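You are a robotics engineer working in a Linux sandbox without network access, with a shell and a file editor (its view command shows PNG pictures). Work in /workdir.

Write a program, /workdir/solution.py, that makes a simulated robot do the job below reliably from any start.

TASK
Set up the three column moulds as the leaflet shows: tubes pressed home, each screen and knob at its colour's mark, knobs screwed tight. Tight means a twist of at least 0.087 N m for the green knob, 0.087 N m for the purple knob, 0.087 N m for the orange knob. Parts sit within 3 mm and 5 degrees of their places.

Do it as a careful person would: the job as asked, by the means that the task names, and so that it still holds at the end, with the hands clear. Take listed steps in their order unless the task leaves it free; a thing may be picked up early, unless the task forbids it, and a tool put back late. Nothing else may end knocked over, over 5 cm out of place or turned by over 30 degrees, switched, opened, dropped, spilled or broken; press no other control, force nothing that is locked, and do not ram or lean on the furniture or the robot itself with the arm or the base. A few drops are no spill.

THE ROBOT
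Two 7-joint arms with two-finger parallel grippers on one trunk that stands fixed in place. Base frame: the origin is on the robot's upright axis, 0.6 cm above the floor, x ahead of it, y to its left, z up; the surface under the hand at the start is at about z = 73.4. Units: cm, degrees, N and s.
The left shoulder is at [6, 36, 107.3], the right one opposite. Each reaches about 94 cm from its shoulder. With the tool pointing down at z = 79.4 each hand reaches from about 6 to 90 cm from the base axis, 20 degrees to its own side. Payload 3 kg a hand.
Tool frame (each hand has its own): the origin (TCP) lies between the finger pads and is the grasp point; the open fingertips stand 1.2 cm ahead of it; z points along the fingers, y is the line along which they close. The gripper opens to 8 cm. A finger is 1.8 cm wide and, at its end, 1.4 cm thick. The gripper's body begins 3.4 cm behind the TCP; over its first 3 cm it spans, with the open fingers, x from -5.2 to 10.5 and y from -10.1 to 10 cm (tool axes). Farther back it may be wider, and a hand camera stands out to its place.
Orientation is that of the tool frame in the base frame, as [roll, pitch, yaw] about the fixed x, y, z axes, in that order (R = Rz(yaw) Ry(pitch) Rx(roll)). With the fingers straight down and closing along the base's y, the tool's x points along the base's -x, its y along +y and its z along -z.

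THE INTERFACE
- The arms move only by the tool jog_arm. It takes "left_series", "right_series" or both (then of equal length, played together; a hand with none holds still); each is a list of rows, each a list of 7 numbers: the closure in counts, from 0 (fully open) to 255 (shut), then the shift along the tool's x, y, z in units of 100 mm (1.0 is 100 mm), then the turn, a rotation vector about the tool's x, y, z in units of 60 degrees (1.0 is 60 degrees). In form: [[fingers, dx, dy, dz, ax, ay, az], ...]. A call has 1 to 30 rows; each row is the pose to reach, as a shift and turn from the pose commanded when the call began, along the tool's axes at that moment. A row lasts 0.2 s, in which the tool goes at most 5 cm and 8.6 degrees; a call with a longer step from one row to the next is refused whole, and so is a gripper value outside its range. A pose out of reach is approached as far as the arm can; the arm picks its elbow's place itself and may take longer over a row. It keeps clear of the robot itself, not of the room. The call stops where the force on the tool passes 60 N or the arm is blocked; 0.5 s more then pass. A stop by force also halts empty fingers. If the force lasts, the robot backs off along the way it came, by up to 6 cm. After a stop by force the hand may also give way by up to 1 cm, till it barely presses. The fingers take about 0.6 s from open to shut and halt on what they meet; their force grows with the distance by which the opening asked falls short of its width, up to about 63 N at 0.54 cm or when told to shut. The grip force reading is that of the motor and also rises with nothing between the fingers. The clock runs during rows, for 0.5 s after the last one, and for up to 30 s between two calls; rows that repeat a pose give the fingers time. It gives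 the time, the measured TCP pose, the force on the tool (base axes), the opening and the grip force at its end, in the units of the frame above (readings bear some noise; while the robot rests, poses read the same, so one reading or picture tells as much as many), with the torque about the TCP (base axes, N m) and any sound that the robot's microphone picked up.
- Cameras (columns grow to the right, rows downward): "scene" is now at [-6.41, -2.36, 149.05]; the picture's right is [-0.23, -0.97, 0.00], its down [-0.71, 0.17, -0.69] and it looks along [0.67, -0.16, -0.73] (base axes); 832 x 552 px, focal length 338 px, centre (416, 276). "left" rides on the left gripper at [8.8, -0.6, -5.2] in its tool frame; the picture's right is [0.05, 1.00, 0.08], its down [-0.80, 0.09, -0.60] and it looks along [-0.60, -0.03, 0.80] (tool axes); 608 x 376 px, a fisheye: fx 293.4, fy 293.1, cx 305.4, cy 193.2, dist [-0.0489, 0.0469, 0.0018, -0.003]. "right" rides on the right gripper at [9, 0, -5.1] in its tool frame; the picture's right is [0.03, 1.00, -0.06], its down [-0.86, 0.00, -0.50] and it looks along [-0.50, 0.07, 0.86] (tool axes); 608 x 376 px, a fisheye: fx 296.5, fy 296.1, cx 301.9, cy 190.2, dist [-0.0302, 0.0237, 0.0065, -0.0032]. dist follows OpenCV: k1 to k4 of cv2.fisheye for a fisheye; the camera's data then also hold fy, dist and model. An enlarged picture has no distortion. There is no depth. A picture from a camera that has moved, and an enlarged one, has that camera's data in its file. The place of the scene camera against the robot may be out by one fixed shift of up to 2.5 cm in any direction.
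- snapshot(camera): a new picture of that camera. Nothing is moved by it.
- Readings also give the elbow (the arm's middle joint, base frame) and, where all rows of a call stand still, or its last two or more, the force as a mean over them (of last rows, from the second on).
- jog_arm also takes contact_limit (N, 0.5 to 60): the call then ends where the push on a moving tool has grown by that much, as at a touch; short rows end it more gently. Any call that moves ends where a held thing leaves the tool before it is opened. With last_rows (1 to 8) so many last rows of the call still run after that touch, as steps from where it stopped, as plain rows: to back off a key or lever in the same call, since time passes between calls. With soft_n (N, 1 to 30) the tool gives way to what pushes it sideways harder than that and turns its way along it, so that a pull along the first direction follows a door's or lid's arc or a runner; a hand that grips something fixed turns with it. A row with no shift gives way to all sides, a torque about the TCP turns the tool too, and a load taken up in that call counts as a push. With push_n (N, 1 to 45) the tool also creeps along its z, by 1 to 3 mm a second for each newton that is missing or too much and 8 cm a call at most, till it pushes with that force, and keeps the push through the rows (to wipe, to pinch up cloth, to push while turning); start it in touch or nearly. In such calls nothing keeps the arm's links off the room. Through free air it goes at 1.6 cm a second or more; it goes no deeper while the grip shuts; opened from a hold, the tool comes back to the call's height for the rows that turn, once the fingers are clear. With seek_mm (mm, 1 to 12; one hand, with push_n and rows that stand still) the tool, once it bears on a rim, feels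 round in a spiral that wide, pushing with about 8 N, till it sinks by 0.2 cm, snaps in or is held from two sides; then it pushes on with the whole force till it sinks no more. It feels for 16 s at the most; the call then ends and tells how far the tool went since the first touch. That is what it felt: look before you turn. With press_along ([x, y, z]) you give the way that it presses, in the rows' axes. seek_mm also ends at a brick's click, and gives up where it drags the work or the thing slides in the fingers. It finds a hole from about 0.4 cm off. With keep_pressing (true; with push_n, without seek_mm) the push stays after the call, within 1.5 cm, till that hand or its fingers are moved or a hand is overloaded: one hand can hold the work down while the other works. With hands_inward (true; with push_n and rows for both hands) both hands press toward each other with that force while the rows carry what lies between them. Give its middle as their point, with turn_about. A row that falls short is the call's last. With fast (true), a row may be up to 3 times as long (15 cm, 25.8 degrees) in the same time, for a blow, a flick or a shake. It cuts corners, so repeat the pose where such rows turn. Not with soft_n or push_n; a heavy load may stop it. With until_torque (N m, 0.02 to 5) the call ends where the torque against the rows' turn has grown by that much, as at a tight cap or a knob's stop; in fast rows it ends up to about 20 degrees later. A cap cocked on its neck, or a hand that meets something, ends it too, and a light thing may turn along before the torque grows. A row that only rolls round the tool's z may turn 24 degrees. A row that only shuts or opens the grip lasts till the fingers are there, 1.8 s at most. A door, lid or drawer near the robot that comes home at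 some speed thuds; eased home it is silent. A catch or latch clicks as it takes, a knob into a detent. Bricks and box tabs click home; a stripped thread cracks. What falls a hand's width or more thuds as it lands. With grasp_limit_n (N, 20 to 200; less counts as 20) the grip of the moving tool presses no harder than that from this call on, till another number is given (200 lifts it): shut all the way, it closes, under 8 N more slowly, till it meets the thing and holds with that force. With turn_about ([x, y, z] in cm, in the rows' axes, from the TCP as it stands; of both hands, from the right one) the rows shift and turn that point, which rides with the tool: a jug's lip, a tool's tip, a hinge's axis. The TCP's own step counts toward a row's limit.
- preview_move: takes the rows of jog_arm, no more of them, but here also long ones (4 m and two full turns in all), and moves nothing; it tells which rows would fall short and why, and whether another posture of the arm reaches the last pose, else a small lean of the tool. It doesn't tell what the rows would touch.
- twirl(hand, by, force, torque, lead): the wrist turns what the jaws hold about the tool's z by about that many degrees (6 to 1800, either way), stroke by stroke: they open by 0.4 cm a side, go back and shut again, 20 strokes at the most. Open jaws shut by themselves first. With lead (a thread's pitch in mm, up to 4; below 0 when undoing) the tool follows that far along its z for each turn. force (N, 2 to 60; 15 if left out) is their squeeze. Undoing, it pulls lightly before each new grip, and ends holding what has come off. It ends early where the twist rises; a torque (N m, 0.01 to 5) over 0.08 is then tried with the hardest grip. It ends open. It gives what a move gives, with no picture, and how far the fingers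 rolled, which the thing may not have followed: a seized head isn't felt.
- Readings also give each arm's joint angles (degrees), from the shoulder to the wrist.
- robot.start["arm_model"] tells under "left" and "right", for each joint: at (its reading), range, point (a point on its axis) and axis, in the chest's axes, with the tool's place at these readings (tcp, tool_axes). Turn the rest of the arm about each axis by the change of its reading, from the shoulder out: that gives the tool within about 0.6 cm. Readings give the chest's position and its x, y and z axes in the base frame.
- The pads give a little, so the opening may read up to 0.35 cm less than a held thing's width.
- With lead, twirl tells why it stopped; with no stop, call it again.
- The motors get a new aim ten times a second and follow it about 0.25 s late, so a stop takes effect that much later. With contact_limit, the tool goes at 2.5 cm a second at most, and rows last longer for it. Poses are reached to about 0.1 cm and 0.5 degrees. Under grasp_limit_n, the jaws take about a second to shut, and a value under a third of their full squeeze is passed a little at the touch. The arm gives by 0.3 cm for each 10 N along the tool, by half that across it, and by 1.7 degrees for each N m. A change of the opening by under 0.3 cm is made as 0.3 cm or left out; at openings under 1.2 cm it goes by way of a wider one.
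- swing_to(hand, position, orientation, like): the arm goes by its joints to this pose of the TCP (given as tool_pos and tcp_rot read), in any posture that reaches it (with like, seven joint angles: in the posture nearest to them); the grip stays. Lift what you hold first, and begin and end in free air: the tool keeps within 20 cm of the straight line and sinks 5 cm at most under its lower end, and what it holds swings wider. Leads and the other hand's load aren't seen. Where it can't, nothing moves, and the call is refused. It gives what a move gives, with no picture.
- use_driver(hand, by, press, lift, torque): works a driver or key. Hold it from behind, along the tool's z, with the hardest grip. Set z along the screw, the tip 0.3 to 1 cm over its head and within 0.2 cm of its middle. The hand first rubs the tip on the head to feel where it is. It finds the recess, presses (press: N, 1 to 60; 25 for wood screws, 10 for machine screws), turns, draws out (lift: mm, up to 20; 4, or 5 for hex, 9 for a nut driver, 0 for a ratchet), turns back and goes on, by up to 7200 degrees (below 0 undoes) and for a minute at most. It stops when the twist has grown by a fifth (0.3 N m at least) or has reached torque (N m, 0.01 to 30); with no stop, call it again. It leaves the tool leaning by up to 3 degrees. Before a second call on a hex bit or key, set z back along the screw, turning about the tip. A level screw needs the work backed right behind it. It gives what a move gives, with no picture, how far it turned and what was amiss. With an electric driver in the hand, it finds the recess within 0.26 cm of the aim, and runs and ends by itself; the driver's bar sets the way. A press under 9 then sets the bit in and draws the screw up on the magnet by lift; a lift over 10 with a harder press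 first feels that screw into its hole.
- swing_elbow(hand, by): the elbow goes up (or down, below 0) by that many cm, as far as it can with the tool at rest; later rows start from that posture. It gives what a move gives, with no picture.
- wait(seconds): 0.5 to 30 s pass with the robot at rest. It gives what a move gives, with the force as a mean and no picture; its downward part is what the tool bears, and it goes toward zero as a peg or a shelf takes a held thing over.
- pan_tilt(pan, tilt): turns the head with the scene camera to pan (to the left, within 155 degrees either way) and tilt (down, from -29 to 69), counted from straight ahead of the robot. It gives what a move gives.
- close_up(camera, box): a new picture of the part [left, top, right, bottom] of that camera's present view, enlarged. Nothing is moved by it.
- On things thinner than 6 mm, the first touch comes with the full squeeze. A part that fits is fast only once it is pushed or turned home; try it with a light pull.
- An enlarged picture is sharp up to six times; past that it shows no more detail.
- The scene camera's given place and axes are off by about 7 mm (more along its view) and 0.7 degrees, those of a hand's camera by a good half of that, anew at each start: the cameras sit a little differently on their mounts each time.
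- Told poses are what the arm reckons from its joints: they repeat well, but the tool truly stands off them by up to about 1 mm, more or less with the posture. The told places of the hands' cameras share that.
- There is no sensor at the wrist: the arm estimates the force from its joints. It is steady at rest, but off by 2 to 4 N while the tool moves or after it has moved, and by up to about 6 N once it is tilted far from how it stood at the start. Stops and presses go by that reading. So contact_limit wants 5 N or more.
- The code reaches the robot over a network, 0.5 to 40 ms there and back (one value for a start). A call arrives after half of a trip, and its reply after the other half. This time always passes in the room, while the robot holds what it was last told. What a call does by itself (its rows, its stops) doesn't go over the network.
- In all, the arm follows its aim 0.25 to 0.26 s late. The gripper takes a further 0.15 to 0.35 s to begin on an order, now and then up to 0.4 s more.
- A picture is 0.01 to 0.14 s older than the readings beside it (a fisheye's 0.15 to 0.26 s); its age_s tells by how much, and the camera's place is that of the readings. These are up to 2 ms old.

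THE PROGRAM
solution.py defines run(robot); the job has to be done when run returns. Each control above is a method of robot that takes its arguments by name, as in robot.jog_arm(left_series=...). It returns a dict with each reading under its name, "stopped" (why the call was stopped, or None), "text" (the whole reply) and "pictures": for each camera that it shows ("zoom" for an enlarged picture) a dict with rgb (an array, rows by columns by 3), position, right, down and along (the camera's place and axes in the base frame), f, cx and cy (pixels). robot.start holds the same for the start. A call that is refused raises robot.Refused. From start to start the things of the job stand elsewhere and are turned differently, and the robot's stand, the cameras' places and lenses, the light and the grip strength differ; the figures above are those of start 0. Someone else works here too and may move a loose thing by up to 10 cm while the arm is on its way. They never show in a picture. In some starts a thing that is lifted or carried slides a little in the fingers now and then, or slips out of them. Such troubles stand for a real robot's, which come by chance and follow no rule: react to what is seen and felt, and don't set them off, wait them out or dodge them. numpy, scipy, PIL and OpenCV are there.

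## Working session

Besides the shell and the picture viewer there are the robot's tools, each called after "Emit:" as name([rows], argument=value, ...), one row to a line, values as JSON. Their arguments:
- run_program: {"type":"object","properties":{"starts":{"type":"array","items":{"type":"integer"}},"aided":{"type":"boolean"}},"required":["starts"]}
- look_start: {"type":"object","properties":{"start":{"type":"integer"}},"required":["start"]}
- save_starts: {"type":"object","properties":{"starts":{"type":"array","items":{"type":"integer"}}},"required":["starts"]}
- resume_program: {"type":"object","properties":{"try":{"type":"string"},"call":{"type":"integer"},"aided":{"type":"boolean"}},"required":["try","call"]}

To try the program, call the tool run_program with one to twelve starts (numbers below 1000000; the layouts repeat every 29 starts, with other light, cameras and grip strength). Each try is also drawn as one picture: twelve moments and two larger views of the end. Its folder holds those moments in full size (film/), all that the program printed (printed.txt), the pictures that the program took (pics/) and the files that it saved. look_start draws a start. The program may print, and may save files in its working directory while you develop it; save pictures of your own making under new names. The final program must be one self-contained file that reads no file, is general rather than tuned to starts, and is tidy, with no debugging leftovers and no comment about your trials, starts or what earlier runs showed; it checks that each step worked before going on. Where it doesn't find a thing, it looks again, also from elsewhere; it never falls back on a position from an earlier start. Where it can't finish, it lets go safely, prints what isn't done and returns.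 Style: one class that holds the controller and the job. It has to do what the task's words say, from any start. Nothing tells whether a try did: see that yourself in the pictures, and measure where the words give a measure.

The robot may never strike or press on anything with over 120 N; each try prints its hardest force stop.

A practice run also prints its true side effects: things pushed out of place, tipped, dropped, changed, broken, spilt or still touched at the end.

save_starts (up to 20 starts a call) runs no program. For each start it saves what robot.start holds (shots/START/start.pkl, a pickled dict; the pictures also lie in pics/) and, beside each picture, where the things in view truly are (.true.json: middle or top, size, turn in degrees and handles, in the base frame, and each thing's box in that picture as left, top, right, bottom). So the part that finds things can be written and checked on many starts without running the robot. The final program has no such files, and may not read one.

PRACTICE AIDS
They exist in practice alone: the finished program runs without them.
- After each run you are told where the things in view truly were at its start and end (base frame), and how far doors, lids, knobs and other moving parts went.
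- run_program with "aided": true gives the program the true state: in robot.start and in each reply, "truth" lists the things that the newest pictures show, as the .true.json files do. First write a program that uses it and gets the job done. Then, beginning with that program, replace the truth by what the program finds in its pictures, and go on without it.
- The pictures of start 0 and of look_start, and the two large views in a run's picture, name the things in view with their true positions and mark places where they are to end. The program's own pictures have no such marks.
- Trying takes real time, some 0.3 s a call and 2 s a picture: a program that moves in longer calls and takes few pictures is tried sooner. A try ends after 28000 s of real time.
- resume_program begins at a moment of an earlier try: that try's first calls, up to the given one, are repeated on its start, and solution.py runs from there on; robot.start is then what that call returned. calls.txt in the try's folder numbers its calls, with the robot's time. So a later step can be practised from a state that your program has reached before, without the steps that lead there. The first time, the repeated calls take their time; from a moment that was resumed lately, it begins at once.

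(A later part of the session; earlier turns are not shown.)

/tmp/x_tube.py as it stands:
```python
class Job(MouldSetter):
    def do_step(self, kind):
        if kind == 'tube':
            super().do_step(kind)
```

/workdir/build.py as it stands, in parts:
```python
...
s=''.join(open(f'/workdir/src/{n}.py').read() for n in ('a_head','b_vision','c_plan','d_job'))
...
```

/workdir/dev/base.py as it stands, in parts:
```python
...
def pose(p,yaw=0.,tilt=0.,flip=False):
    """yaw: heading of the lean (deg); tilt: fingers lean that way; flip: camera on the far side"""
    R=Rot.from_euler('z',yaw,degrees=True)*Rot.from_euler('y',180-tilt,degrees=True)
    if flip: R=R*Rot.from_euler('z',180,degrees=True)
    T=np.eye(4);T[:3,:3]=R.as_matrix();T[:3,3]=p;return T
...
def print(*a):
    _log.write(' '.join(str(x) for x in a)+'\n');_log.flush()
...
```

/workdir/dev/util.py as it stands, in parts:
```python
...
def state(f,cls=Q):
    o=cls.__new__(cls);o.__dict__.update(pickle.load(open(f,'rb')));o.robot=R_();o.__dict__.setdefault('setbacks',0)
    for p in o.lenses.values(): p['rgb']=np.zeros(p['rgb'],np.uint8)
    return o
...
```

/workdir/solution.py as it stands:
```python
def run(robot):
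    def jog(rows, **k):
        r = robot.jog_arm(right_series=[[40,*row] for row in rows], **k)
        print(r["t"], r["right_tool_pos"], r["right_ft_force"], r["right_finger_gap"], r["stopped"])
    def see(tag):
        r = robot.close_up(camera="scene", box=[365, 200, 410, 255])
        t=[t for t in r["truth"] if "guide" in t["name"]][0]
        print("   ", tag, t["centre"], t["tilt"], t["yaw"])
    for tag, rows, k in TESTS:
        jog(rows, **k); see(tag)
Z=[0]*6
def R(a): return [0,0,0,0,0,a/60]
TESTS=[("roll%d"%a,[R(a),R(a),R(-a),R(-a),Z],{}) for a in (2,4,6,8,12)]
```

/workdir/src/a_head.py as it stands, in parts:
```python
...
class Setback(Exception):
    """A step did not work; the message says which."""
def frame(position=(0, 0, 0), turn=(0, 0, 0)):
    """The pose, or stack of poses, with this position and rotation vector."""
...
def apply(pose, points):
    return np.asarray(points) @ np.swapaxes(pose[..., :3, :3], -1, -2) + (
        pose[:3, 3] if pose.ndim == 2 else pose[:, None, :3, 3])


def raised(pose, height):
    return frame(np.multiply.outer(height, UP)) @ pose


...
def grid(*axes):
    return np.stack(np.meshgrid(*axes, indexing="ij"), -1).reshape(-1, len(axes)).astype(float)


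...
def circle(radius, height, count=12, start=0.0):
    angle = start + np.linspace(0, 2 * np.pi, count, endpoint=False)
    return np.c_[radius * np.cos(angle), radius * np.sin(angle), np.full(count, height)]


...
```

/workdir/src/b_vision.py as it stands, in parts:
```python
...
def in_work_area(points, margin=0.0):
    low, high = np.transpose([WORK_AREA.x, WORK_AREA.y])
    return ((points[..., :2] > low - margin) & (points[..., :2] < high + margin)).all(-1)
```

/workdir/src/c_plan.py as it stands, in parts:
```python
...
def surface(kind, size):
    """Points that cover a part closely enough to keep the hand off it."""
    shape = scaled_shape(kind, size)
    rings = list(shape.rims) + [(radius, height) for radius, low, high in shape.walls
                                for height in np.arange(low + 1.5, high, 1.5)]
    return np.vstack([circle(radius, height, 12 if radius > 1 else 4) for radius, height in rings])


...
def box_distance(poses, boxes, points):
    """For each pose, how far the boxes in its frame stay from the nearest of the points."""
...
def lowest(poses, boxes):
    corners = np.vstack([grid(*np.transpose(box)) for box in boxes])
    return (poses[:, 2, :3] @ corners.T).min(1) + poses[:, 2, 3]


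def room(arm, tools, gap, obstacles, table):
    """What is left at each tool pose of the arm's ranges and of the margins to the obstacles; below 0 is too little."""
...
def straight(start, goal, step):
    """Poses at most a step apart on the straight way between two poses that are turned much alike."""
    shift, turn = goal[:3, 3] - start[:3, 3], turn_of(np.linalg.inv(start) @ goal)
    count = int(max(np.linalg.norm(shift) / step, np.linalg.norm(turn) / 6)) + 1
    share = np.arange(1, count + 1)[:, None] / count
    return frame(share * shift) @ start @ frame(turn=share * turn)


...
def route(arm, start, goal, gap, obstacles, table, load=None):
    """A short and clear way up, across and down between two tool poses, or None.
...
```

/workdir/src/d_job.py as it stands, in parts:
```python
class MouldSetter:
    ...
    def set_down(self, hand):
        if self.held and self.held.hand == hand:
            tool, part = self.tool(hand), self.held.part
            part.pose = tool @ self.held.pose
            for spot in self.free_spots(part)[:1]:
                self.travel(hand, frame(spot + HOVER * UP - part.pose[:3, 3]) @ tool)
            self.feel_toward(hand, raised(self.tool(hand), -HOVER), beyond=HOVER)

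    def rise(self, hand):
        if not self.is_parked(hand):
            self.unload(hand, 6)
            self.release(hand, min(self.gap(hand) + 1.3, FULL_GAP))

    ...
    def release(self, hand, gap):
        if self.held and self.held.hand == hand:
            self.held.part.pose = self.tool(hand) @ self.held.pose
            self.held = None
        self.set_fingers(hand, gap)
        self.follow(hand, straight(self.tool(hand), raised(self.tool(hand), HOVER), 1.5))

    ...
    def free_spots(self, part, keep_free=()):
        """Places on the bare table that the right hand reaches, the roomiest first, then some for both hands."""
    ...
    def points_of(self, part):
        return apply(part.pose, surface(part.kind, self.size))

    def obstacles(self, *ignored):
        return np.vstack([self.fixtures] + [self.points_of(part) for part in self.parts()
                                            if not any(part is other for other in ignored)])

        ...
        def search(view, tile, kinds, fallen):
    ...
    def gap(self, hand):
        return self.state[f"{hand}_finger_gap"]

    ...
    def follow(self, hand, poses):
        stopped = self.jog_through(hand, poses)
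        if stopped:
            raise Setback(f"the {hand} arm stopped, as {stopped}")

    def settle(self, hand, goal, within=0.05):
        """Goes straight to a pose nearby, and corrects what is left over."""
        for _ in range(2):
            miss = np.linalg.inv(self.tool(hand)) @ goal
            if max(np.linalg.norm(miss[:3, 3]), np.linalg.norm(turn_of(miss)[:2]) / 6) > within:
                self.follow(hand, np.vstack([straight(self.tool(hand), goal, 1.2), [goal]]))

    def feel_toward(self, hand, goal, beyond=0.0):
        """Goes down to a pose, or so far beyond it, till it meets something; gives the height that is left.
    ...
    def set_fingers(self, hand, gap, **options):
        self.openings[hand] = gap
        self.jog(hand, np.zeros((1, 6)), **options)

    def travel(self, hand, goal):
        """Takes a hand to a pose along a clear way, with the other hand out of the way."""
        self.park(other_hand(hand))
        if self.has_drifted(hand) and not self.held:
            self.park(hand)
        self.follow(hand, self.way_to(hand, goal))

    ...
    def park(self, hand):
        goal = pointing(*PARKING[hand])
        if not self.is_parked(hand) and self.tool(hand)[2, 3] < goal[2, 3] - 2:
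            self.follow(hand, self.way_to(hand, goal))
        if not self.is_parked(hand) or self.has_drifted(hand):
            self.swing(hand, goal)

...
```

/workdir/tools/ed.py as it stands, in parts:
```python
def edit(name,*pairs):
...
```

Emit:
resume_program(try="040_start3002", call=350, aided=true)

```text
start 3002: the program ran to its end; ended at 586 s after 10 calls; force stops 0; side effects: the hand isn't clear of cm guide0; picture: runs/048_start3002/film.png
truly, at the start (base frame, cm): end cup middle [63.9, 5.6, 76.1], turned -68.0 degrees; green screen middle [66.9, -55.6, 82.6], turned -95.0 degrees; centring guide middle [57.4, -30.0, 75.8], turned -122.0 degrees; end cup middle [74.8, 1.5, 76.1], turned -103.0 degrees; purple screen middle [89.6, -41.1, 82.6], turned -140.0 degrees; centring guide middle [86.8, 2.6, 75.8], turned -145.0 degrees; end cup middle [70.2, -44.5, 76.1], turned -68.0 degrees; orange screen middle [60.6, -52.1, 82.6], turned -122.0 degrees; centring guide middle [82.1, -41.5, 75.8], turned -83.0 degrees; clear tube middle [63.2, 18.7, 80.2], turned -92.0 degrees; green knob middle [66.9, -21.3, 76.0], turned -91.0 degrees; clear tube middle [71.8, 22.6, 80.2], turned -128.0 degrees; purple knob middle [56.0, -22.8, 76.0], turned -119.0 degrees; clear tube middle [81.4, 19.3, 80.2], turned -90.0 degrees; orange knob middle [63.2, -16.9, 76.0], turned -90.0 degrees
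truly, at the end (base frame, cm): end cup middle [78.0, -27.2, 77.6], turned -125.0 degrees; green screen middle [78.7, -8.6, 84.5], turned -58.0 degrees; centring guide middle [78.7, -8.5, 87.7], turned -130.0 degrees; end cup middle [78.7, -8.5, 77.6], turned -125.0 degrees; purple screen middle [78.3, -17.9, 84.5], turned -107.0 degrees; centring guide middle [65.1, 0.4, 75.8], turned -133.0 degrees; end cup middle [78.4, -17.9, 77.6], turned -54.0 degrees; orange screen middle [77.9, -27.2, 84.5], turned -99.0 degrees; clear tube middle [78.7, -8.5, 82.2], turned -115.0 degrees; green knob middle [66.9, -21.3, 76.0], turned -91.0 degrees; clear tube middle [78.4, -17.9, 82.2], turned -169.0 degrees; purple knob middle [56.0, -22.8, 76.0], turned -119.0 degrees; clear tube middle [78.0, -27.2, 82.2], turned -139.0 degrees; orange knob middle [63.2, -16.9, 76.0], turned -90.0 degrees; leaflet middle [104.6, -6.4, 88.9], turned -96.0 degrees
579.1 [78.67, -8.54, 89.02] [-0.8, -1.3, -0.1] 6.77 None
    roll2 [78.7, -8.5, 87.7] 0 -130.0
580.6 [78.68, -8.56, 89.02] [0.0, -1.6, 0.6] 6.77 None
    roll4 [78.7, -8.5, 87.7] 0 -130.0
582.2 [78.66, -8.56, 88.98] [0.0, -1.3, 0.1] 6.77 None
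    roll6 [78.7, -8.5, 87.7] 0 -130.0
584.0 [78.69, -8.57, 89.01] [-0.9, 0.6, -0.3] 6.77 None
    roll8 [78.7, -8.5, 87.7] 0 -130.0
585.5 [78.61, -8.56, 88.99] [-2.0, -1.1, 0.8] 6.77 None
    roll12 [78.7, -8.5, 87.7] 0 -130.0
```

```bash
cd /workdir; python3 build.py final; cat dev/util.py dev/tq.py; ls -d runs/*_start11 runs/*_start40 runs/*_start69 runs/*_start6 runs/*_start10 runs/*_start35 runs/*_start68; grep -h "MOVE.*table" runs/03[37]_*/log.txt runs/0*_start11/log.txt runs/0*_start40/log.txt | cut -c1-170 | head -40
```

```text
1544 lines
import sys,json,pickle,glob,os,re,time
sys.path.insert(0,'/workdir')
from solution import *
import solution as S
from PIL import Image
np.set_printoptions(precision=2,suppress=True,linewidth=200)
def pic(f):
    d=json.load(open(f.replace('.png','.json')));d['rgb']=np.array(Image.open(f).convert('RGB'));return d
def zooms(run):
    """call number -> file"""
    calls=[int(l.split()[0]) for l in open(run+'/calls.txt') if 'close_up' in l]
    fs=sorted(glob.glob(run+'/pics/*_zoom.png'),key=lambda f:int(os.path.basename(f).split('_')[0]))
    return dict(zip(calls[-len(fs):] if len(fs)<len(calls) and 0 else calls,fs))
class R_:
    class Refused(Exception): pass
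class Q(MouldSetter):
    def __init__(self): pass
    def log(self,*a): print(*a)
    def dump(self): pass
def state(f,cls=Q):
    o=cls.__new__(cls);o.__dict__.update(pickle.load(open(f,'rb')));o.robot=R_();o.__dict__.setdefault('setbacks',0)
    for p in o.lenses.values(): p['rgb']=np.zeros(p['rgb'],np.uint8)
    return o
def draw(view,items,out=None):
    im=np.uint8(view.rgb).copy()
    for shape,pose,c in items:
        p,_,_=visible_outline(view,view.pose,shape,pose,shape.radius/16)
        for u in project(view,apply(pose,p)): cv2.circle(im,tuple(np.int32(u.round()).tolist()),1,c,-1)
    if out: Image.fromarray(im).save(out)
    return im
# symbolic planning from the first state dump of runs
import sys;sys.path.insert(0,'/workdir/dev')
from util import *
from tp import Off
import warnings;warnings.filterwarnings('ignore')
for run in sys.argv[1:]:
    fs=sorted(glob.glob('/workdir/'+run+'/state_*.pkl'))
    if not fs: continue
    o=state(fs[0],Off);o.rows=0;o.shifts=[];o.hist='';o.quiet=len(sys.argv)>2;t0=time.time()
    for s in o.seats: s.tries=0;s.pressed=False
    try:
        for k in STEPS:o.do_step(k)
    except RuntimeError as e: print('FAIL',e)
    print(run[5:],o.hist,o.shifts,'rows',o.rows,'%.0fs'%(time.time()-t0))
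runs/005_start6
runs/013_start10
runs/015_start10
runs/015_start11
runs/015_start6
runs/016_start11
runs/017_start11
runs/017_start6
runs/022_start10
runs/028_start35
runs/028_start40
runs/033_start68
runs/036_start69
[93 145] MOVE cup None left -> table cost 16.3 room 0.06 [82.78  3.91 75.79] tilt 40 roll 97 => [65.64  0.63 75.93] tilt 40 roll 67
[121 185] MOVE cup None left -> table cost 16.2 room 0.15 [82.69  3.73 75.79] tilt 40 roll 97 => [65.64  0.63 75.93] tilt 40 roll 67
[164 274] MOVE screen green right -> table cost 0.0 room 2.31 [ 82.75 -47.12  88.28] tilt 0 roll -15 => [ 62.8  -64.12  88.29] tilt 0 roll -15
[183 304] MOVE guide None right -> table cost 10.3 room 0.78 [ 92.58 -40.84  75.11] tilt 35 roll -167 => [62.52 -6.7  75.11] tilt 35 roll -54
[257 413] MOVE tube None left -> table cost 3.0 room 2.63 [80.03 12.9  83.53] tilt 0 roll 15 => [65.29  5.64 83.57] tilt 0 roll 15
[93 148] MOVE cup None right -> table cost 13.7 room 0.26 [79.9   4.43 75.55] tilt 45 roll 101 => [ 65.37 -15.29  75.69] tilt 45 roll -55
[190 303] MOVE tube None left -> table cost 4.8 room 1.06 [83.53 12.02 83.32] tilt 6 roll 8 => [ 65.37 -15.29  83.37] tilt 6 roll 0
[115 188] MOVE knob orange right -> table cost 1.9 room 0.48 [69.94  1.08 76.54] tilt 0 roll 23 => [59.91 -0.33 76.54] tilt 0 roll -15
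[166 256] MOVE tube None left -> table cost 11.4 room 0.10 [86.09  2.94 84.35] tilt 25 roll 37 => [64.84 -5.09 84.38] tilt 25 roll 14
[218 342] MOVE guide None right -> table cost 3.6 room 0.61 [ 86.03 -39.35  75.95] tilt 6 roll -156 => [ 65.01 -51.22  75.96] tilt 6 roll -13
[301 489] MOVE knob purple right -> table cost 5.3 room 0.18 [82.8  -5.77 76.25] tilt 12 roll 0 => [67.89 -2.57 76.25] tilt 12 roll -19
[73 113] MOVE cup None right -> table cost 8.5 room 0.33 [ 91.09 -28.69  77.01] tilt 25 roll -160 => [ 65.81 -25.7   77.16] tilt 25 roll -17
[214 325] MOVE tube None left -> table cost 4.5 room 2.01 [83.18 23.9  84.78] tilt 0 roll 15 => [ 61.43 -19.22  84.83] tilt 0 roll 15
[314 488] MOVE screen orange right -> table cost 10.2 room 0.79 [ 96.2  -35.54  89.56] tilt 40 roll -13 => [ 73.95 -44.78  89.57] tilt 40 roll -99
[90 147] MOVE guide None right -> table cost 14.4 room 0.19 [ 94.   -38.25  75.78] tilt 40 roll -180 => [ 67.5  -15.86  75.78] tilt 40 roll -63
[209 342] MOVE tube None left -> table cost 10.2 room 0.63 [90.81 16.23 84.33] tilt 25 roll -0 => [61.59  9.14 84.38] tilt 25 roll 0
[90 143] MOVE cup None right -> table cost 8.9 room 0.74 [87.01 -5.76 76.41] tilt 30 roll -168 => [ 64.35 -20.01  76.55] tilt 30 roll 11
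[190 295] MOVE tube None left -> table cost 12.8 room 0.42 [89.63  5.12 83.84] tilt 35 roll 0 => [ 61.44 -19.28  83.88] tilt 35 roll 19
[167 255] MOVE tube None left -> table cost 12.1 room 0.60 [93.44 19.77 83.63] tilt 35 roll -0 => [ 64.42 -19.89  83.67] tilt 35 roll 17
[261 417] MOVE screen purple right -> table cost 9.8 room 0.54 [ 95.57 -34.46  88.07] tilt 35 roll -0 => [ 70.05 -39.3   88.08] tilt 35 roll -95
[343 557] MOVE guide None left -> table cost 5.4 room 1.32 [80.33  7.86 75.7 ] tilt 6 roll 24 => [62.05 11.87 75.7 ] tilt 6 roll 18
[53 73] MOVE cup None left -> table cost 12.7 room 0.92 [85.43  3.86 76.3 ] tilt 30 roll 146 => [66.55 -1.95 76.44] tilt 30 roll -45
[181 296] MOVE tube None left -> table cost 10.6 room 0.79 [92.53 20.44 84.19] tilt 30 roll 11 => [63.51  0.46 84.26] tilt 30 roll -0
[113 178] MOVE guide None right -> table cost 6.8 room 1.19 [ 90.15 -33.95  74.96] tilt 25 roll -149 => [ 66.35 -34.23  74.96] tilt 25 roll 6
[267 425] MOVE screen orange right -> table cost 8.0 room 0.60 [ 93.52 -49.79  88.64] tilt 30 roll -0 => [ 68.88 -48.61  88.65] tilt 30 roll 0
[91 142] MOVE cup None left -> table cost 7.8 room 0.87 [84.5   7.44 76.31] tilt 18 roll -27 => [65.51 -9.99 76.44] tilt 18 roll 11
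[172 262] MOVE tube None left -> table cost 5.5 room 1.44 [88.33 28.8  84.84] tilt 12 roll 17 => [ 65.02 -16.94  84.88] tilt 12 roll 17
[265 414] MOVE screen green right -> table cost 8.8 room 0.79 [ 95.3  -41.54  89.85] tilt 35 roll -11 => [ 74.06 -44.22  89.86] tilt 35 roll -76
[53 73] MOVE guide None right -> table cost 15.1 room 0.06 [85.99  0.19 76.6 ] tilt 35 roll -168 => [ 64.98 -17.11  76.6 ] tilt 35 roll 12
[192 322] MOVE tube None left -> table cost 3.0 room 3.40 [79.5  19.78 85.52] tilt 0 roll 15 => [57.52  0.06 85.57] tilt 0 roll 15
[185 289] MOVE tube None left -> table cost 13.5 room 0.53 [93.69 15.7  85.5 ] tilt 40 roll -0 => [ 67.3  -17.93  85.56] tilt 40 roll 0
[53 74] MOVE screen purple right -> table cost 15.9 room 0.26 [ 97.79 -33.06  88.97] tilt 56 roll -20 => [ 69.04 -22.08  88.98] tilt 56 roll -126
[113 185] MOVE cup None left -> table cost 5.4 room 0.68 [82.16 15.62 76.62] tilt 0 roll 187 => [65.31 -0.69 76.76] tilt 0 roll 15
[172 269] MOVE tube None left -> table cost 6.8 room 2.14 [85.85 11.35 84.04] tilt 18 roll 18 => [63.27 -4.82 84.1 ] tilt 18 roll 11
[328 534] MOVE guide None right -> table cost 10.8 room 0.53 [ 89.56 -44.26  75.44] tilt 40 roll 102 => [ 66.44 -51.06  75.44] tilt 40 roll -12
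[168 262] MOVE tube None left -> table cost 3.5 room 3.40 [73.11 20.44 83.02] tilt 0 roll 15 => [65.68  7.27 83.08] tilt 0 roll 15
[216 346] MOVE tube None left -> table cost 6.8 room 1.90 [86.89 14.4  83.02] tilt 18 roll 18 => [66.34 -5.26 83.08] tilt 18 roll 11
[377 610] MOVE guide None right -> table cost 20.4 room -0.31 [ 78.03 -20.59  87.28] tilt 46 roll -59 => [ 69.73 -46.25  74.96] tilt 35 roll -29
[72 115] MOVE tube None left -> table cost 5.6 room 0.62 [82.06  7.49 84.32] tilt 6 roll 39 => [ 62.01 -15.16  84.37] tilt 6 roll 16
[53 72] MOVE cup None right -> table cost 5.8 room 0.13 [ 86.12 -29.53  76.02] tilt 12 roll 34 => [ 70.53 -29.79  76.16] tilt 12 roll -21
```

```bash
cd /workdir && for r in runs/04[123]_*; do echo $r; head -6 $r/printed.txt; done; cat runs/040_start100003/printed.txt; cat runs/036_start69/printed.txt; grep -h "MOVE.*table\|CAL" runs/017_start11/log.txt runs/028_start40/log.txt | cut -c1-170; cat dev/tp.py; echo; grep -h -B0 "gripped" runs/03[37]_*/log.txt | awk '{f=$(10)+0; print}' | python3 -c "
import sys,re
for l in sys.stdin:
    F=[float(x) for x in re.search(r'F \[(.*?)\]',l).group(1).split(',')]
    if abs(F[2])>5 or (F[0]**2+F[1]**2)**.5>7: print(l[:150].rstrip())
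"
```

```text
runs/041_start100003
t: 105.5
right_tool_pos: [87.96, -3.77, 76.16]
right_tcp_rot: [180.0, -40.0, 29.1]
right_ft_force: [2.2, 0.2, 8.9]
right_wrist_torque: [-0.24, 0.79, -0.12]
right_finger_gap: 4.81
runs/042_start100003
t: 109.6
right_tool_pos: [88.04, -3.73, 76.17]
right_tcp_rot: [179.9, -40.1, 28.6]
right_ft_force: [-4.3, -5.1, 19.9]
right_mean force: [2.73, -1.14, 17.96]
right_wrist_torque: [-0.45, 1.43, 0.02]
runs/043_start100003
t: 111.1
right_tool_pos: [87.55, -3.86, 80.09]
right_tcp_rot: [180.0, -40.7, 29.2]
right_ft_force: [2.6, 0.6, -0.1]
right_wrist_torque: [-0.01, 0.19, -0.34]
right_finger_gap: 2.62
Looking again: the right arm stopped, as it fell short.
While clearing the right hand: there is no clear way for the right hand.
The green knob is tight, with a twist of about 0.15 N m.
The purple knob is tight, with a twist of about 0.16 N m.
Looking again: there is no clear way to take a knob.
Looking again: there is no clear way to take a knob.
Looking again: there is no clear way to take a knob.
Not done: the orange mould lacks its knob.
Looking again: the fingers met something on the way to the knob.
The orange knob is tight, with a twist of about 0.19 N m.
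The green knob is tight, with a twist of about 0.20 N m.
The purple knob is tight, with a twist of about 0.14 N m.
All three moulds are set up.
[32 55] CAL 9 [ 79.44 -18.05  73.87   0.41] size 0.9846 {'scene': array([-0.01,  0.87,  0.17,  0.25, -0.62, -0.54]), 'right': array([ 0.1 ,  0.26, -0.07,  0.68,  0.23, -0
[42 55] MOVE knob orange right -> table cost 15.6 room -0.05 [88.06 -3.71 75.83] tilt 40 roll -194 => [ 59.98 -37.36  75.84] tilt 40 roll 37
[172 270] MOVE tube None left -> table cost 11.9 room 0.40 [91.   11.99 83.92] tilt 30 roll -0 => [59.72 -4.46 83.91] tilt 30 roll 0
[43 73] CAL 12 [ 79.23 -18.15  73.83   0.31] size 0.9825 {'scene': array([ 0.12,  0.73,  0.48, -0.33, -0.29, -0.88]), 'right': array([-0.51,  0.41, -0.4 , -0.06, -0.09,  
[53 73] MOVE knob orange right -> table cost 14.9 room 0.03 [87.78 -3.92 75.79] tilt 40 roll -195 => [ 67.59 -64.03  75.8 ] tilt 40 roll 46
[190 288] MOVE tube None right -> table cost 18.7 room 0.05 [73.53 -4.17 77.86] tilt 37 roll -43 => [64.96 10.18 83.85] tilt 56 roll -111
[240 367] MOVE tube None left -> table cost 11.8 room 0.43 [90.9  11.83 83.85] tilt 30 roll -0 => [63.01 -4.74 83.85] tilt 30 roll 0
# offline: survey on stored tiles, then plan the whole job symbolically
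import pickle,time,sys,os
sys.path.insert(0,'/workdir');sys.path.insert(0,'/workdir/tools');os.chdir('/tmp')
from solution import *
import solution as S
cal=pickle.load(open('/workdir/dev/calib.pkl','rb'))
class R: 
    class Refused(Exception): pass
class Off(MouldSetter):
    quiet=False
    def log(self,*a):
        if not self.quiet: print(*a)
    def dump(self): pass
    def follow(self,h,poses):
        T=poses[-1];self.rows+=len(poses);self.state[h+'_tool_pos']=T[:3,3];self.state[h+'_tcp_rot']=Rotation.from_matrix(T[:3,:3]).as_euler('xyz',degrees=True)
    def look(self,c,pts):
        if c!='scene': raise RuntimeError('hand view')
        m=pts.mean(0)
        if np.ptp(pts[:,0])>80: return make_view(self.d['scene'],self.corrections[c])
        return make_view(min(self.d['tiles'],key=lambda t:np.hypot(t[0]-m[0],t[1]-m[1]))[2],self.corrections[c])
    def swing(self,h,T): self.follow(h,[T]);self.state[h+'_joint angles']=[0]*7
    def pass_over(self,m):
        self.travel(m.picker,pointing(*MEETING[m.picker]));self.held=None;self.park(m.picker);self.swing(m.placer,pointing(*MEETING[m.placer]));self.hist+='PASS%d'%m.lean
        self.held=Record(hand=m.placer,part=m.part,pose=np.linalg.inv(pointing(STEPS[m.part.kind].grips[0]*self.size*UP,0,0)))
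    def pick(self,m):
        self.openings[m.picker]=self.gap_for(m.part.kind,True);self.travel(m.picker,raised(m.pick,HOVER))
        self.loose=[o for o in self.loose if o is not m.part];self.held=Record(hand=m.picker,part=m.part,pose=np.linalg.inv(m.pick)@m.origin)
        self.openings[m.picker]=0;self.state[m.picker+'_finger_gap']=STEPS[m.part.kind].width
    def place(self,m):
        self.travel(m.placer,raised(m.place,self.heights_for(m.part.kind,m.seat)[1]));m.part.pose=m.goal;self.held=None
        self.follow(m.placer,[raised(m.place,HOVER)]);self.openings[m.placer]=self.gap_for(m.part.kind,False)
        if m.seat: m.seat.parts[m.part.kind]=m.part
        else: self.loose.append(m.part);self.shifts.append(m.part.kind)
        self.hist+='%s%s%d/%d '%(m.part.kind[0],'L' if m.placer=='left' else '',round(angle_between(m.pick[:3,2],-UP)),round(angle_between(m.place[:3,2],-UP)))
    def tighten(self,seat):
        st=self.plan_stroke(seat);self.travel(st.hand,raised(st.tool,HOVER));seat.tight=True;self.hist+='[%s%d/%d] '%(st.hand[0],st.angle,round(angle_between(st.tool[:3,2],-UP)))
    def recover(self): raise RuntimeError('setback')
def make(s):
    r=R();r.start=pickle.load(open(f'/workdir/shots/{s}/start.pkl','rb'));o=Off(r);o.rows=0;o.shifts=[];o.hist=''
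    o.d=pickle.load(open(f'/workdir/runs/005_start{s}/survey.pkl','rb'));P,fix=cal[s];o.corrections.update(fix);o.table=P[2];o.size=P[4]
    rings=ring_poses(*P);o.plate=rings[1];o.seats=[Record(position=r[:3,3],colour=c,parts={},tight=False,tries=0,pressed=False) for r,c in zip(rings,HUES)]
    for h in o.arms:o.park(h)
    return o
if __name__=='__main__':
  np.set_printoptions(precision=1,suppress=True,linewidth=200);ims=[]
  import warnings;warnings.filterwarnings('ignore')
  for s in [int(a) for a in sys.argv[1:]] or cal:
    t0=time.time();o=make(s);o.quiet=len(sys.argv)!=2
    try:
        o.survey();t1=time.time()
        v=make_view(o.d['scene'],o.corrections['scene']);im=o.d['scene']['rgb'].copy()
        for pts,c in((o.fixtures,(255,0,0)),(o.bare,(0,255,0))):
            for u in project(v,pts):cv2.circle(im,tuple(np.int32(u).tolist()),0,c,1)
        ims.append(im[130:380,150:650])
        for k in STEPS:o.do_step(k)
    except RuntimeError as e: print('FAIL',e)
    print(s,o.hist,o.shifts,'rows',o.rows,'%.0fs'%(time.time()-t0))
  while len(ims)%4: ims.append(ims[0]*0)
  cv2.imwrite('/tmp/m.png',np.vstack([np.hstack(ims[k:k+4]) for k in range(0,len(ims),4)])[...,::-1])
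Traceback (most recent call last):
  File "<string>", line 4, in <module>
    F=[float(x) for x in re.search(r'F \[(.*?)\]',l).group(1).split(',')]
                         ^^^^^^^^^^^^^^^^^^^^^^^^^^^^^^^^^
AttributeError: 'NoneType' object has no attribute 'group'
```

```bash
cd /workdir && python3 build.py && cd dev && cat > /tmp/q.py <<'EOF'
import sys;sys.path.insert(0,'/workdir/dev')
from util import *
o=state(sorted(glob.glob('/workdir/runs/028_start40/state_*.pkl'))[0])
T=frame([87.96,-3.77,76.16-74.2+o.table],Rotation.from_euler('xyz',[180,-40,29.1],degrees=True).as_rotvec(degrees=True))
print([ (p.kind,p.pose[:3,3]) for p in o.loose if np.linalg.norm(p.pose[:2,3]-T[:2,3])<18])
rings=np.vstack([s.position+circle(3.6*o.size,2.5*o.size,48) for s in o.seats])
plate=apply(o.plate,grid(np.linspace(PLATE.front,PLATE.back,40),np.linspace(-PLATE.side,PLATE.side,100),[1.6]))
for n,P in (('rings',rings),('plate',plate),('fix',o.fixtures)):
    print(n,[round(float(box_distance(T[None],[b],P)[0]),2) for b in HAND_BOXES])
    Q=apply(np.linalg.inv(T),P);d=[min(box_distance(np.eye(4)[None],HAND_BOXES,q[None]))for q in Q];k=np.argsort(d)[:3];print(Q[k],P[k]-T[:3,3])
for p in o.loose:
    d=box_distance(T[None],HAND_BOXES,o.points_of(p))[0]
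    if d<3: print(p.kind,d)
print('lowest',[round(float(lowest(T[None],[b])[0]-o.table),2) for b in HAND_BOXES])
EOF
python3 /tmp/q.py; cd ..; grep -h "gripped [0-9]" runs/03[37]_*/log.txt | python3 -c "
import sys,re
n=0
for l in sys.stdin:
    m=re.search(r'F \[(.*?)\]',l)
    if not m: continue
    n+=1;F=[float(x) for x in m.group(1).split(',')]
    if abs(F[2])>4.5 or (F[0]**2+F[1]**2)**.5>7: print(l[:150].rstrip())
print(n)
"
```

```text
1614 lines
[('tube', array([91.53, 11.65, 73.83])), ('guide', array([74.06,  2.42, 73.83])), ('knob', array([88.46, -3.54, 73.83]))]
rings [2.15, 1.35, 0.3, 9.0, 4.55]
[[-5.31  2.17 -5.1 ]
 [-5.57  2.48 -5.32]
 [-5.37 -2.83 -5.15]] [[-5.36 -5.47  0.5 ]
 [-5.51 -5.91  0.5 ]
 [-7.86 -1.14  0.5 ]]
plate [1.02, 1.54, 0.84, 9.0, 3.82]
[[-6.04 -1.23 -4.56]
 [-6.03  0.52 -4.56]
 [-6.05 -2.98 -4.57]] [[-7.2  -2.61 -0.39]
 [-6.34 -4.13 -0.39]
 [-8.07 -1.08 -0.39]]
fix [1.12, 1.63, 0.87, 3.15, 3.82]
[[-6.    1.87 -4.53]
 [-5.95 -1.54 -4.48]
 [-3.26 -1.34 -2.23]] [[-5.64 -5.29 -0.39]
 [-7.25 -2.27 -0.39]
 [-4.08 -0.74 -0.39]]
guide 2.0473530292510986
knob 2.650832176208496
lowest [2.98, 3.73, 2.75, 9.27, 6.94]
[103 169]    gripped 5.88 [79.71, 4.31, 75.6] F [0.8, 2.5, 4.7] M [-0.27, 0.33, -0.17] gap 5.75 q [18, 75, 14, 55, 48, 31, 88]
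[290 471]    gripped 5.47 [64.89, 3.0, 75.64] F [0.7, 1.1, 5.8] M [0.13, 0.1, 0.1] gap 5.34 q [23, 54, 13, 85, -15, 42, -6]
409
```

```bash
cd /workdir && cat tools/ed.py && python3 - <<'EOF'
import sys;sys.path.insert(0,'tools')
from ed import edit
edit('a_head', "((-5.2, -2.4, -9.5), (0.0, 2.4, -5.4))", "((-5.2, -2.4, -9.5), (0.0, 2.4, -5.0))")
edit('d_job',
"""        self.fixtures = np.vstack([plate, walls[in_work_area(walls, 8)]])
""",
"""        rings = [seat.position + surface("ring", self.size) for seat in self.seats]
        self.fixtures = np.vstack([plate, *rings, walls[in_work_area(walls, 8)]])
""")
EOF
python3 build.py; cat > dev/tq2.py <<'EOF'
# symbolic planning from first dumps, with rings added; prints tight moves
import sys;sys.path.insert(0,'/workdir/dev')
from util import *
from tp import Off
import warnings;warnings.filterwarnings('ignore')
class O2(Off):
    def log_move(self,m):
        if m.room<0.15: self.hist+='<room %.2f>'%m.room
    def recover(self): self.hist+='!SB '
    def survey(self): pass
for run in sys.argv[1:]:
    fs=sorted(glob.glob('/workdir/'+run+'/state_*.pkl'))
    if not fs: continue
    o=state(fs[0],O2);o.rows=0;o.shifts=[];o.hist='';o.quiet=True;t0=time.time()
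    o.fixtures=np.vstack([o.fixtures]+[s.position+surface('ring',o.size) for s in o.seats])
    o.__dict__.setdefault('chance',np.random.default_rng(0))
    for s in o.seats: s.tries=0;s.pressed=False
    try:
        for k in STEPS:o.do_step(k)
    except RuntimeError as e: print('FAIL',e)
    print(run[5:],'OK' if all(s.tight for s in o.seats) else 'FAILED',re.findall(r'!SB|<room[^ ]* [^ ]*',o.hist),o.shifts,'%.0fs'%(time.time()-t0))
EOF
nproc; ls -d runs/033_* runs/037_* runs/028_* | OMP_NUM_THREADS=1 xargs -P $(nproc) -n 1 timeout 550 python3 dev/tq2.py 2>&1 | sort
```

```text
def edit(name,*pairs):
    f=f'/workdir/src/{name}.py';s=open(f).read()
    for a,b in zip(pairs[::2],pairs[1::2]):
        if isinstance(a,tuple):
            assert s.count(a[0])==1,('start',a[0],s.count(a[0]));i=s.index(a[0]);j=s.index(a[1],i+1);s=s[:i]+b+s[j:]
        else:
            assert s.count(a)==1,(a,s.count(a));s=s.replace(a,b)
    open(f,'w').write(s)
1615 lines
2
Still running in the background as job /tmp/bash_jobs.1000/3660ba21d1b5 (pid 10064).
```

```bash
cd /workdir; J=/tmp/bash_jobs.1000/3660ba21d1b5; cat $J/rc; tail -n +9 $J/stdout; ps aux | grep tq2 | head; diff -r src bak/src_036
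```

```text
1615 lines
2
agent    10074  0.0  0.0   3528  2408 ?        S    12:10   0:00 xargs -P 2 -n 1 timeout 550 python3 dev/tq2.py
agent    10131  0.0  0.0   7696  3144 ?        S    12:30   0:00 timeout 550 python3 dev/tq2.py runs/037_start51
agent    10133  0.0  0.0   7696  3240 ?        S    12:30   0:00 timeout 550 python3 dev/tq2.py runs/037_start52
agent    10146  0.0  0.0   4320  2688 ?        S    12:31   0:00 grep tq2
diff -r src/a_head.py bak/src_036/a_head.py
58c58
<               ((-5.2, -2.4, -9.5), (0.0, 2.4, -5.0)), ((7.2, -2.7, -8.5), (11.7, 2.7, -3.5)),
---
>               ((-5.2, -2.4, -9.5), (0.0, 2.4, -5.4)), ((7.2, -2.7, -8.5), (11.7, 2.7, -3.5)),
diff -r src/d_job.py bak/src_036/d_job.py
624,625c624
<         rings = [seat.position + surface("ring", self.size) for seat in self.seats]
<         self.fixtures = np.vstack([plate, *rings, walls[in_work_area(walls, 8)]])
---
>         self.fixtures = np.vstack([plate, walls[in_work_area(walls, 8)]])cat: /tmp/bash_jobs.1000/3660ba21d1b5/rc: No such file or directory
```

```bash
cd /workdir && python3 - <<'EOF'
import sys;sys.path.insert(0,'tools')
from ed import edit
edit('d_job',
"""        if self.feel_toward(hand, grasp) > 0.4:
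            raise Setback(f"the fingers met something on the way to the {part.kind}")
        self.settle(hand, grasp)
""",
"""        short = self.feel_toward(hand, grasp)
        if short > 0.4:
            raise Setback(f"the fingers met something on the way to the {part.kind}")
        self.settle(hand, raised(grasp, short if short > 0.25 else 0))
""",
("    def set_down(self, hand):", "    def rise(self, hand):"),
'''    def set_down(self, hand):
        """Puts a held part on a free spot or, with no way to one, on what is under it."""
        if self.held and self.held.hand == hand:
            tool, part = self.tool(hand), self.held.part
            part.pose = tool @ self.held.pose
            for spot, yaw in itertools.product(self.free_spots(part), (0, 60, -60)):
                goal = frame(spot + HOVER * UP, yaw * UP) @ frame(-part.pose[:3, 3]) @ tool
                if self.way_to(hand, goal) is not None:
                    self.travel(hand, goal)
                    break
            self.feel_toward(hand, raised(self.tool(hand), self.table + 1 - self.tool(hand)[2, 3]))

''',
"""    def release(self, hand, gap):
""",
'''    def release(self, hand, gap):
        """Opens the fingers, waggles them so that nothing clings to a pad, and goes up."""
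''',
"""        self.set_fingers(hand, gap)
        self.follow(hand, straight(self.tool(hand), raised(self.tool(hand), HOVER), 1.5))
""",
"""        self.set_fingers(hand, gap)
        tool = self.tool(hand)
        waggle = tool @ frame(turn=np.outer((2.5, 2.5, -2.5, -2.5, 0, 0), tool[2, :3]))
        self.follow(hand, np.vstack([waggle, straight(tool, raised(tool, HOVER), 1.5)]))
""",
"""            self.park(hand)
        self.follow(hand, self.way_to(hand, goal))

    def way_to(self, hand, goal):
""",
"""            self.park(hand)
        self.go_round(hand, goal)

    def go_round(self, hand, goal):
        way = self.way_to(hand, goal)
        if way is None:
            raise Setback(f"there is no clear way for the {hand} hand")
        self.follow(hand, way)

    def way_to(self, hand, goal):
""",
"""        path = route(self.arms[hand], self.tool(hand), goal, max(self.gap(hand), self.openings[hand]),
                     self.obstacles(), self.table, load)
        if path is None:
            raise Setback(f"there is no clear way for the {hand} hand")
        return path
""",
"""        return route(self.arms[hand], self.tool(hand), goal, max(self.gap(hand), self.openings[hand]),
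                     self.obstacles(), self.table, load)
""",
"""            self.follow(hand, self.way_to(hand, goal))
        if not self.is_parked""",
"""            self.go_round(hand, goal)
        if not self.is_parked""")
EOF
grep -n "def jog_through" -A9 src/d_job.py
```

```text
729:    def jog_through(self, hand, poses, **options):
730-        for some in np.array_split(within_reach(self.arms[hand], poses), (len(poses) + 23) // 24):
731-            steps = np.linalg.inv(self.tool(hand)) @ some
732-            stopped = self.jog(hand, np.c_[steps[:, :3, 3], turn_of(steps)], **options)
733-            if stopped or np.linalg.norm(self.tool(hand)[:3, 3] - some[-1, :3, 3]) > 1.2:
734-                return stopped or "it fell short"
735-        return None
736-
737-    def follow(self, hand, poses):
738-        stopped = self.jog_through(hand, poses)
```

```bash
cd /workdir && python3 - <<'EOF'
import sys;sys.path.insert(0,'tools')
from ed import edit
edit('d_job',
"""            steps = np.linalg.inv(self.tool(hand)) @ some
""",
"""            steps = np.linalg.inv(self.tool(hand)) @ some
            allowed = 1.2 + ARM_GIVE * np.linalg.norm(self.state[f"{hand}_ft_force"])
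""",
"some[-1, :3, 3]) > 1.2:", "some[-1, :3, 3]) > allowed:")
EOF
sleep 500; cat /tmp/bash_jobs.1000/3660ba21d1b5/rc;  ps aux | grep tq2 | head -3
```

```text
0
agent    10202  0.0  0.0   4320  2640 ?        S    12:40   0:00 grep tq2
```

```bash
cd /workdir; tail -n +11 /tmp/bash_jobs.1000/3660ba21d1b5/stdout; grep -n "allowed" src/d_job.py
```

```text
028_start30 FAILED ['<room 0.13>c12/12', '<room 0.11>c18/18'] ['cup', 'cup', 'cup', 'cup', 'cup', 'cup', 'cup', 'cup', 'cup', 'cup', 'cup', 'cup', 'cup', 'cup', 'cup', 'cup', 'cup', 'cup', 'cup', 'cup'] 95s
028_start33 FAILED [] ['cup', 'cup', 'cup', 'cup', 'cup', 'cup', 'cup', 'cup', 'cup', 'cup', 'cup', 'cup', 'cup', 'cup', 'cup', 'cup', 'cup', 'cup', 'cup', 'cup'] 104s
028_start35 FAILED [] ['cup', 'cup', 'cup', 'cup', 'cup', 'cup', 'cup', 'cup', 'cup', 'cup', 'cup', 'cup', 'cup', 'cup', 'cup', 'cup', 'cup', 'cup', 'cup', 'cup'] 116s
028_start38 FAILED [] ['cup', 'cup', 'cup', 'cup', 'cup', 'cup', 'cup', 'cup', 'cup', 'cup', 'cup', 'cup', 'cup', 'cup', 'cup', 'cup', 'cup', 'cup', 'cup', 'cup'] 111s
028_start40 FAILED [] ['cup', 'cup', 'cup', 'cup', 'cup', 'cup', 'cup', 'cup', 'cup', 'cup', 'cup', 'cup', 'cup', 'cup', 'cup', 'cup', 'cup', 'cup', 'cup', 'cup'] 100s
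028_start43 FAILED [] ['cup', 'cup', 'cup', 'cup', 'cup', 'cup', 'cup', 'cup', 'cup', 'cup', 'cup', 'cup', 'cup', 'cup', 'cup', 'cup', 'cup', 'cup', 'cup', 'cup'] 106s
028_start46 FAILED [] ['cup', 'cup', 'cup', 'cup', 'cup', 'cup', 'cup', 'cup', 'cup', 'cup', 'cup', 'cup', 'cup', 'cup', 'cup', 'cup', 'cup', 'cup', 'cup', 'cup'] 125s
028_start48 FAILED [] ['cup', 'cup', 'cup', 'cup', 'cup', 'cup', 'cup', 'cup', 'cup', 'cup', 'cup', 'cup', 'cup', 'cup', 'cup', 'cup', 'cup', 'cup', 'cup', 'cup'] 118s
033_start58 FAILED [] ['cup', 'cup', 'cup', 'cup', 'cup', 'cup', 'cup', 'cup', 'cup', 'cup', 'cup', 'cup', 'cup', 'cup', 'cup', 'cup', 'cup', 'cup', 'cup', 'cup'] 113s
033_start60 FAILED [] ['cup', 'cup', 'cup', 'cup', 'cup', 'cup', 'cup', 'cup', 'cup', 'cup', 'cup', 'cup', 'cup', 'cup', 'cup', 'cup', 'cup', 'cup', 'cup', 'cup'] 109s
033_start63 FAILED [] ['cup', 'cup', 'cup', 'cup', 'cup', 'cup', 'cup', 'cup', 'cup', 'cup', 'cup', 'cup', 'cup', 'cup', 'cup', 'cup', 'cup', 'cup', 'cup', 'cup'] 126s
033_start65 FAILED [] ['cup', 'cup', 'cup', 'cup', 'cup', 'cup', 'cup', 'cup', 'cup', 'cup', 'cup', 'cup', 'cup', 'cup', 'cup', 'cup', 'cup', 'cup', 'cup', 'cup'] 121s
033_start66 FAILED [] ['cup', 'cup', 'cup', 'cup', 'cup', 'cup', 'cup', 'cup', 'cup', 'cup', 'cup', 'cup', 'cup', 'cup', 'cup', 'cup', 'cup', 'cup', 'cup', 'cup'] 75s
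033_start68 FAILED [] ['cup', 'cup', 'cup', 'cup', 'cup', 'cup', 'cup', 'cup', 'cup', 'cup', 'cup', 'cup', 'cup', 'cup', 'cup', 'cup', 'cup', 'cup', 'cup', 'cup'] 97s
033_start71 FAILED [] ['cup', 'cup', 'cup', 'cup', 'cup', 'cup', 'cup', 'cup', 'cup', 'cup', 'cup', 'cup', 'cup', 'cup', 'cup', 'cup', 'cup', 'cup', 'cup', 'cup'] 96s
033_start72 FAILED [] ['cup', 'cup', 'cup', 'cup', 'cup', 'cup', 'cup', 'cup', 'cup', 'cup', 'cup', 'cup', 'cup', 'cup', 'cup', 'cup', 'cup', 'cup', 'cup', 'cup'] 99s
033_start74 FAILED [] ['cup', 'cup', 'cup', 'cup', 'cup', 'cup', 'cup', 'cup', 'cup', 'cup', 'cup', 'cup', 'cup', 'cup', 'cup', 'cup', 'cup', 'cup', 'cup', 'cup'] 101s
033_start75 FAILED [] ['cup', 'cup', 'cup', 'cup', 'cup', 'cup', 'cup', 'cup', 'cup', 'cup', 'cup', 'cup', 'cup', 'cup', 'cup', 'cup', 'cup', 'cup', 'cup', 'cup'] 129s
033_start76 FAILED [] ['cup', 'cup', 'cup', 'cup', 'cup', 'cup', 'cup', 'cup', 'cup', 'cup', 'cup', 'cup', 'cup', 'cup', 'cup', 'cup', 'cup', 'cup', 'cup', 'cup'] 89s
033_start77 FAILED [] ['cup', 'cup', 'cup', 'cup', 'cup', 'cup', 'cup', 'cup', 'cup', 'cup', 'cup', 'cup', 'cup', 'cup', 'cup', 'cup', 'cup', 'cup', 'cup', 'cup'] 109s
037_start27 FAILED [] ['cup', 'cup', 'cup', 'cup', 'cup', 'cup', 'cup', 'cup', 'cup', 'cup', 'cup', 'cup', 'cup', 'cup', 'cup', 'cup', 'cup', 'cup', 'cup', 'cup'] 112s
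037_start49 FAILED ['<room -0.28>g35/35'] ['guide', 'cup', 'cup', 'cup', 'cup', 'cup', 'cup', 'cup', 'cup', 'cup', 'cup', 'cup', 'cup', 'cup', 'cup', 'cup', 'cup', 'cup', 'cup', 'cup'] 95s
037_start50 FAILED [] ['cup', 'cup', 'cup', 'cup', 'cup', 'cup', 'cup', 'cup', 'cup', 'cup', 'cup', 'cup', 'cup', 'cup', 'cup', 'cup', 'cup', 'cup', 'cup', 'cup'] 89s
037_start51 FAILED [] ['screen', 'cup', 'cup', 'cup', 'cup', 'cup', 'cup', 'cup', 'cup', 'cup', 'cup', 'cup', 'cup', 'cup', 'cup', 'cup', 'cup', 'cup', 'cup', 'cup'] 112s
037_start52 FAILED [] ['cup', 'cup', 'cup', 'cup', 'cup', 'cup', 'cup', 'cup', 'cup', 'cup', 'cup', 'cup', 'cup', 'cup', 'cup', 'cup', 'cup', 'cup', 'cup', 'cup'] 116s
037_start53 FAILED [] ['cup', 'cup', 'cup', 'cup', 'cup', 'cup', 'cup', 'cup', 'cup', 'cup', 'cup', 'cup', 'cup', 'cup', 'cup', 'cup', 'cup', 'cup', 'cup', 'cup'] 96s
037_start54 FAILED [] ['tube', 'cup', 'cup', 'cup', 'cup', 'cup', 'cup', 'cup', 'cup', 'cup', 'cup', 'cup', 'cup', 'cup', 'cup', 'cup', 'cup', 'cup', 'cup', 'cup'] 89s
037_start55 FAILED ['<room 0.13>c12/12'] ['cup', 'cup', 'cup', 'cup', 'cup', 'cup', 'cup', 'cup', 'cup', 'cup', 'cup', 'cup', 'cup', 'cup', 'cup', 'cup', 'cup', 'cup', 'cup', 'cup'] 93s
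037_start56 FAILED [] ['cup', 'cup', 'cup', 'cup', 'cup', 'cup', 'cup', 'cup', 'cup', 'cup', 'cup', 'cup', 'cup', 'cup', 'cup', 'cup', 'cup', 'cup', 'cup', 'cup'] 110s
037_start57 FAILED [] ['cup', 'cup', 'cup', 'cup', 'cup', 'cup', 'cup', 'cup', 'cup', 'cup', 'cup', 'cup', 'cup', 'cup', 'cup', 'cup', 'cup', 'cup', 'cup', 'cup'] 129s
037_start61 FAILED [] ['cup', 'cup', 'cup', 'cup', 'cup', 'cup', 'cup', 'cup', 'cup', 'cup', 'cup', 'cup', 'cup', 'cup', 'cup', 'cup', 'cup', 'cup', 'cup', 'cup'] 122s
037_start62 FAILED [] ['cup', 'cup', 'cup', 'cup', 'cup', 'cup', 'cup', 'cup', 'cup', 'cup', 'cup', 'cup', 'cup', 'cup', 'cup', 'cup', 'cup', 'cup', 'cup', 'cup'] 98s
732:            allowed = 1.2 + ARM_GIVE * np.linalg.norm(self.state[f"{hand}_ft_force"])
734:            if stopped or np.linalg.norm(self.tool(hand)[:3, 3] - some[-1, :3, 3]) > allowed:
```

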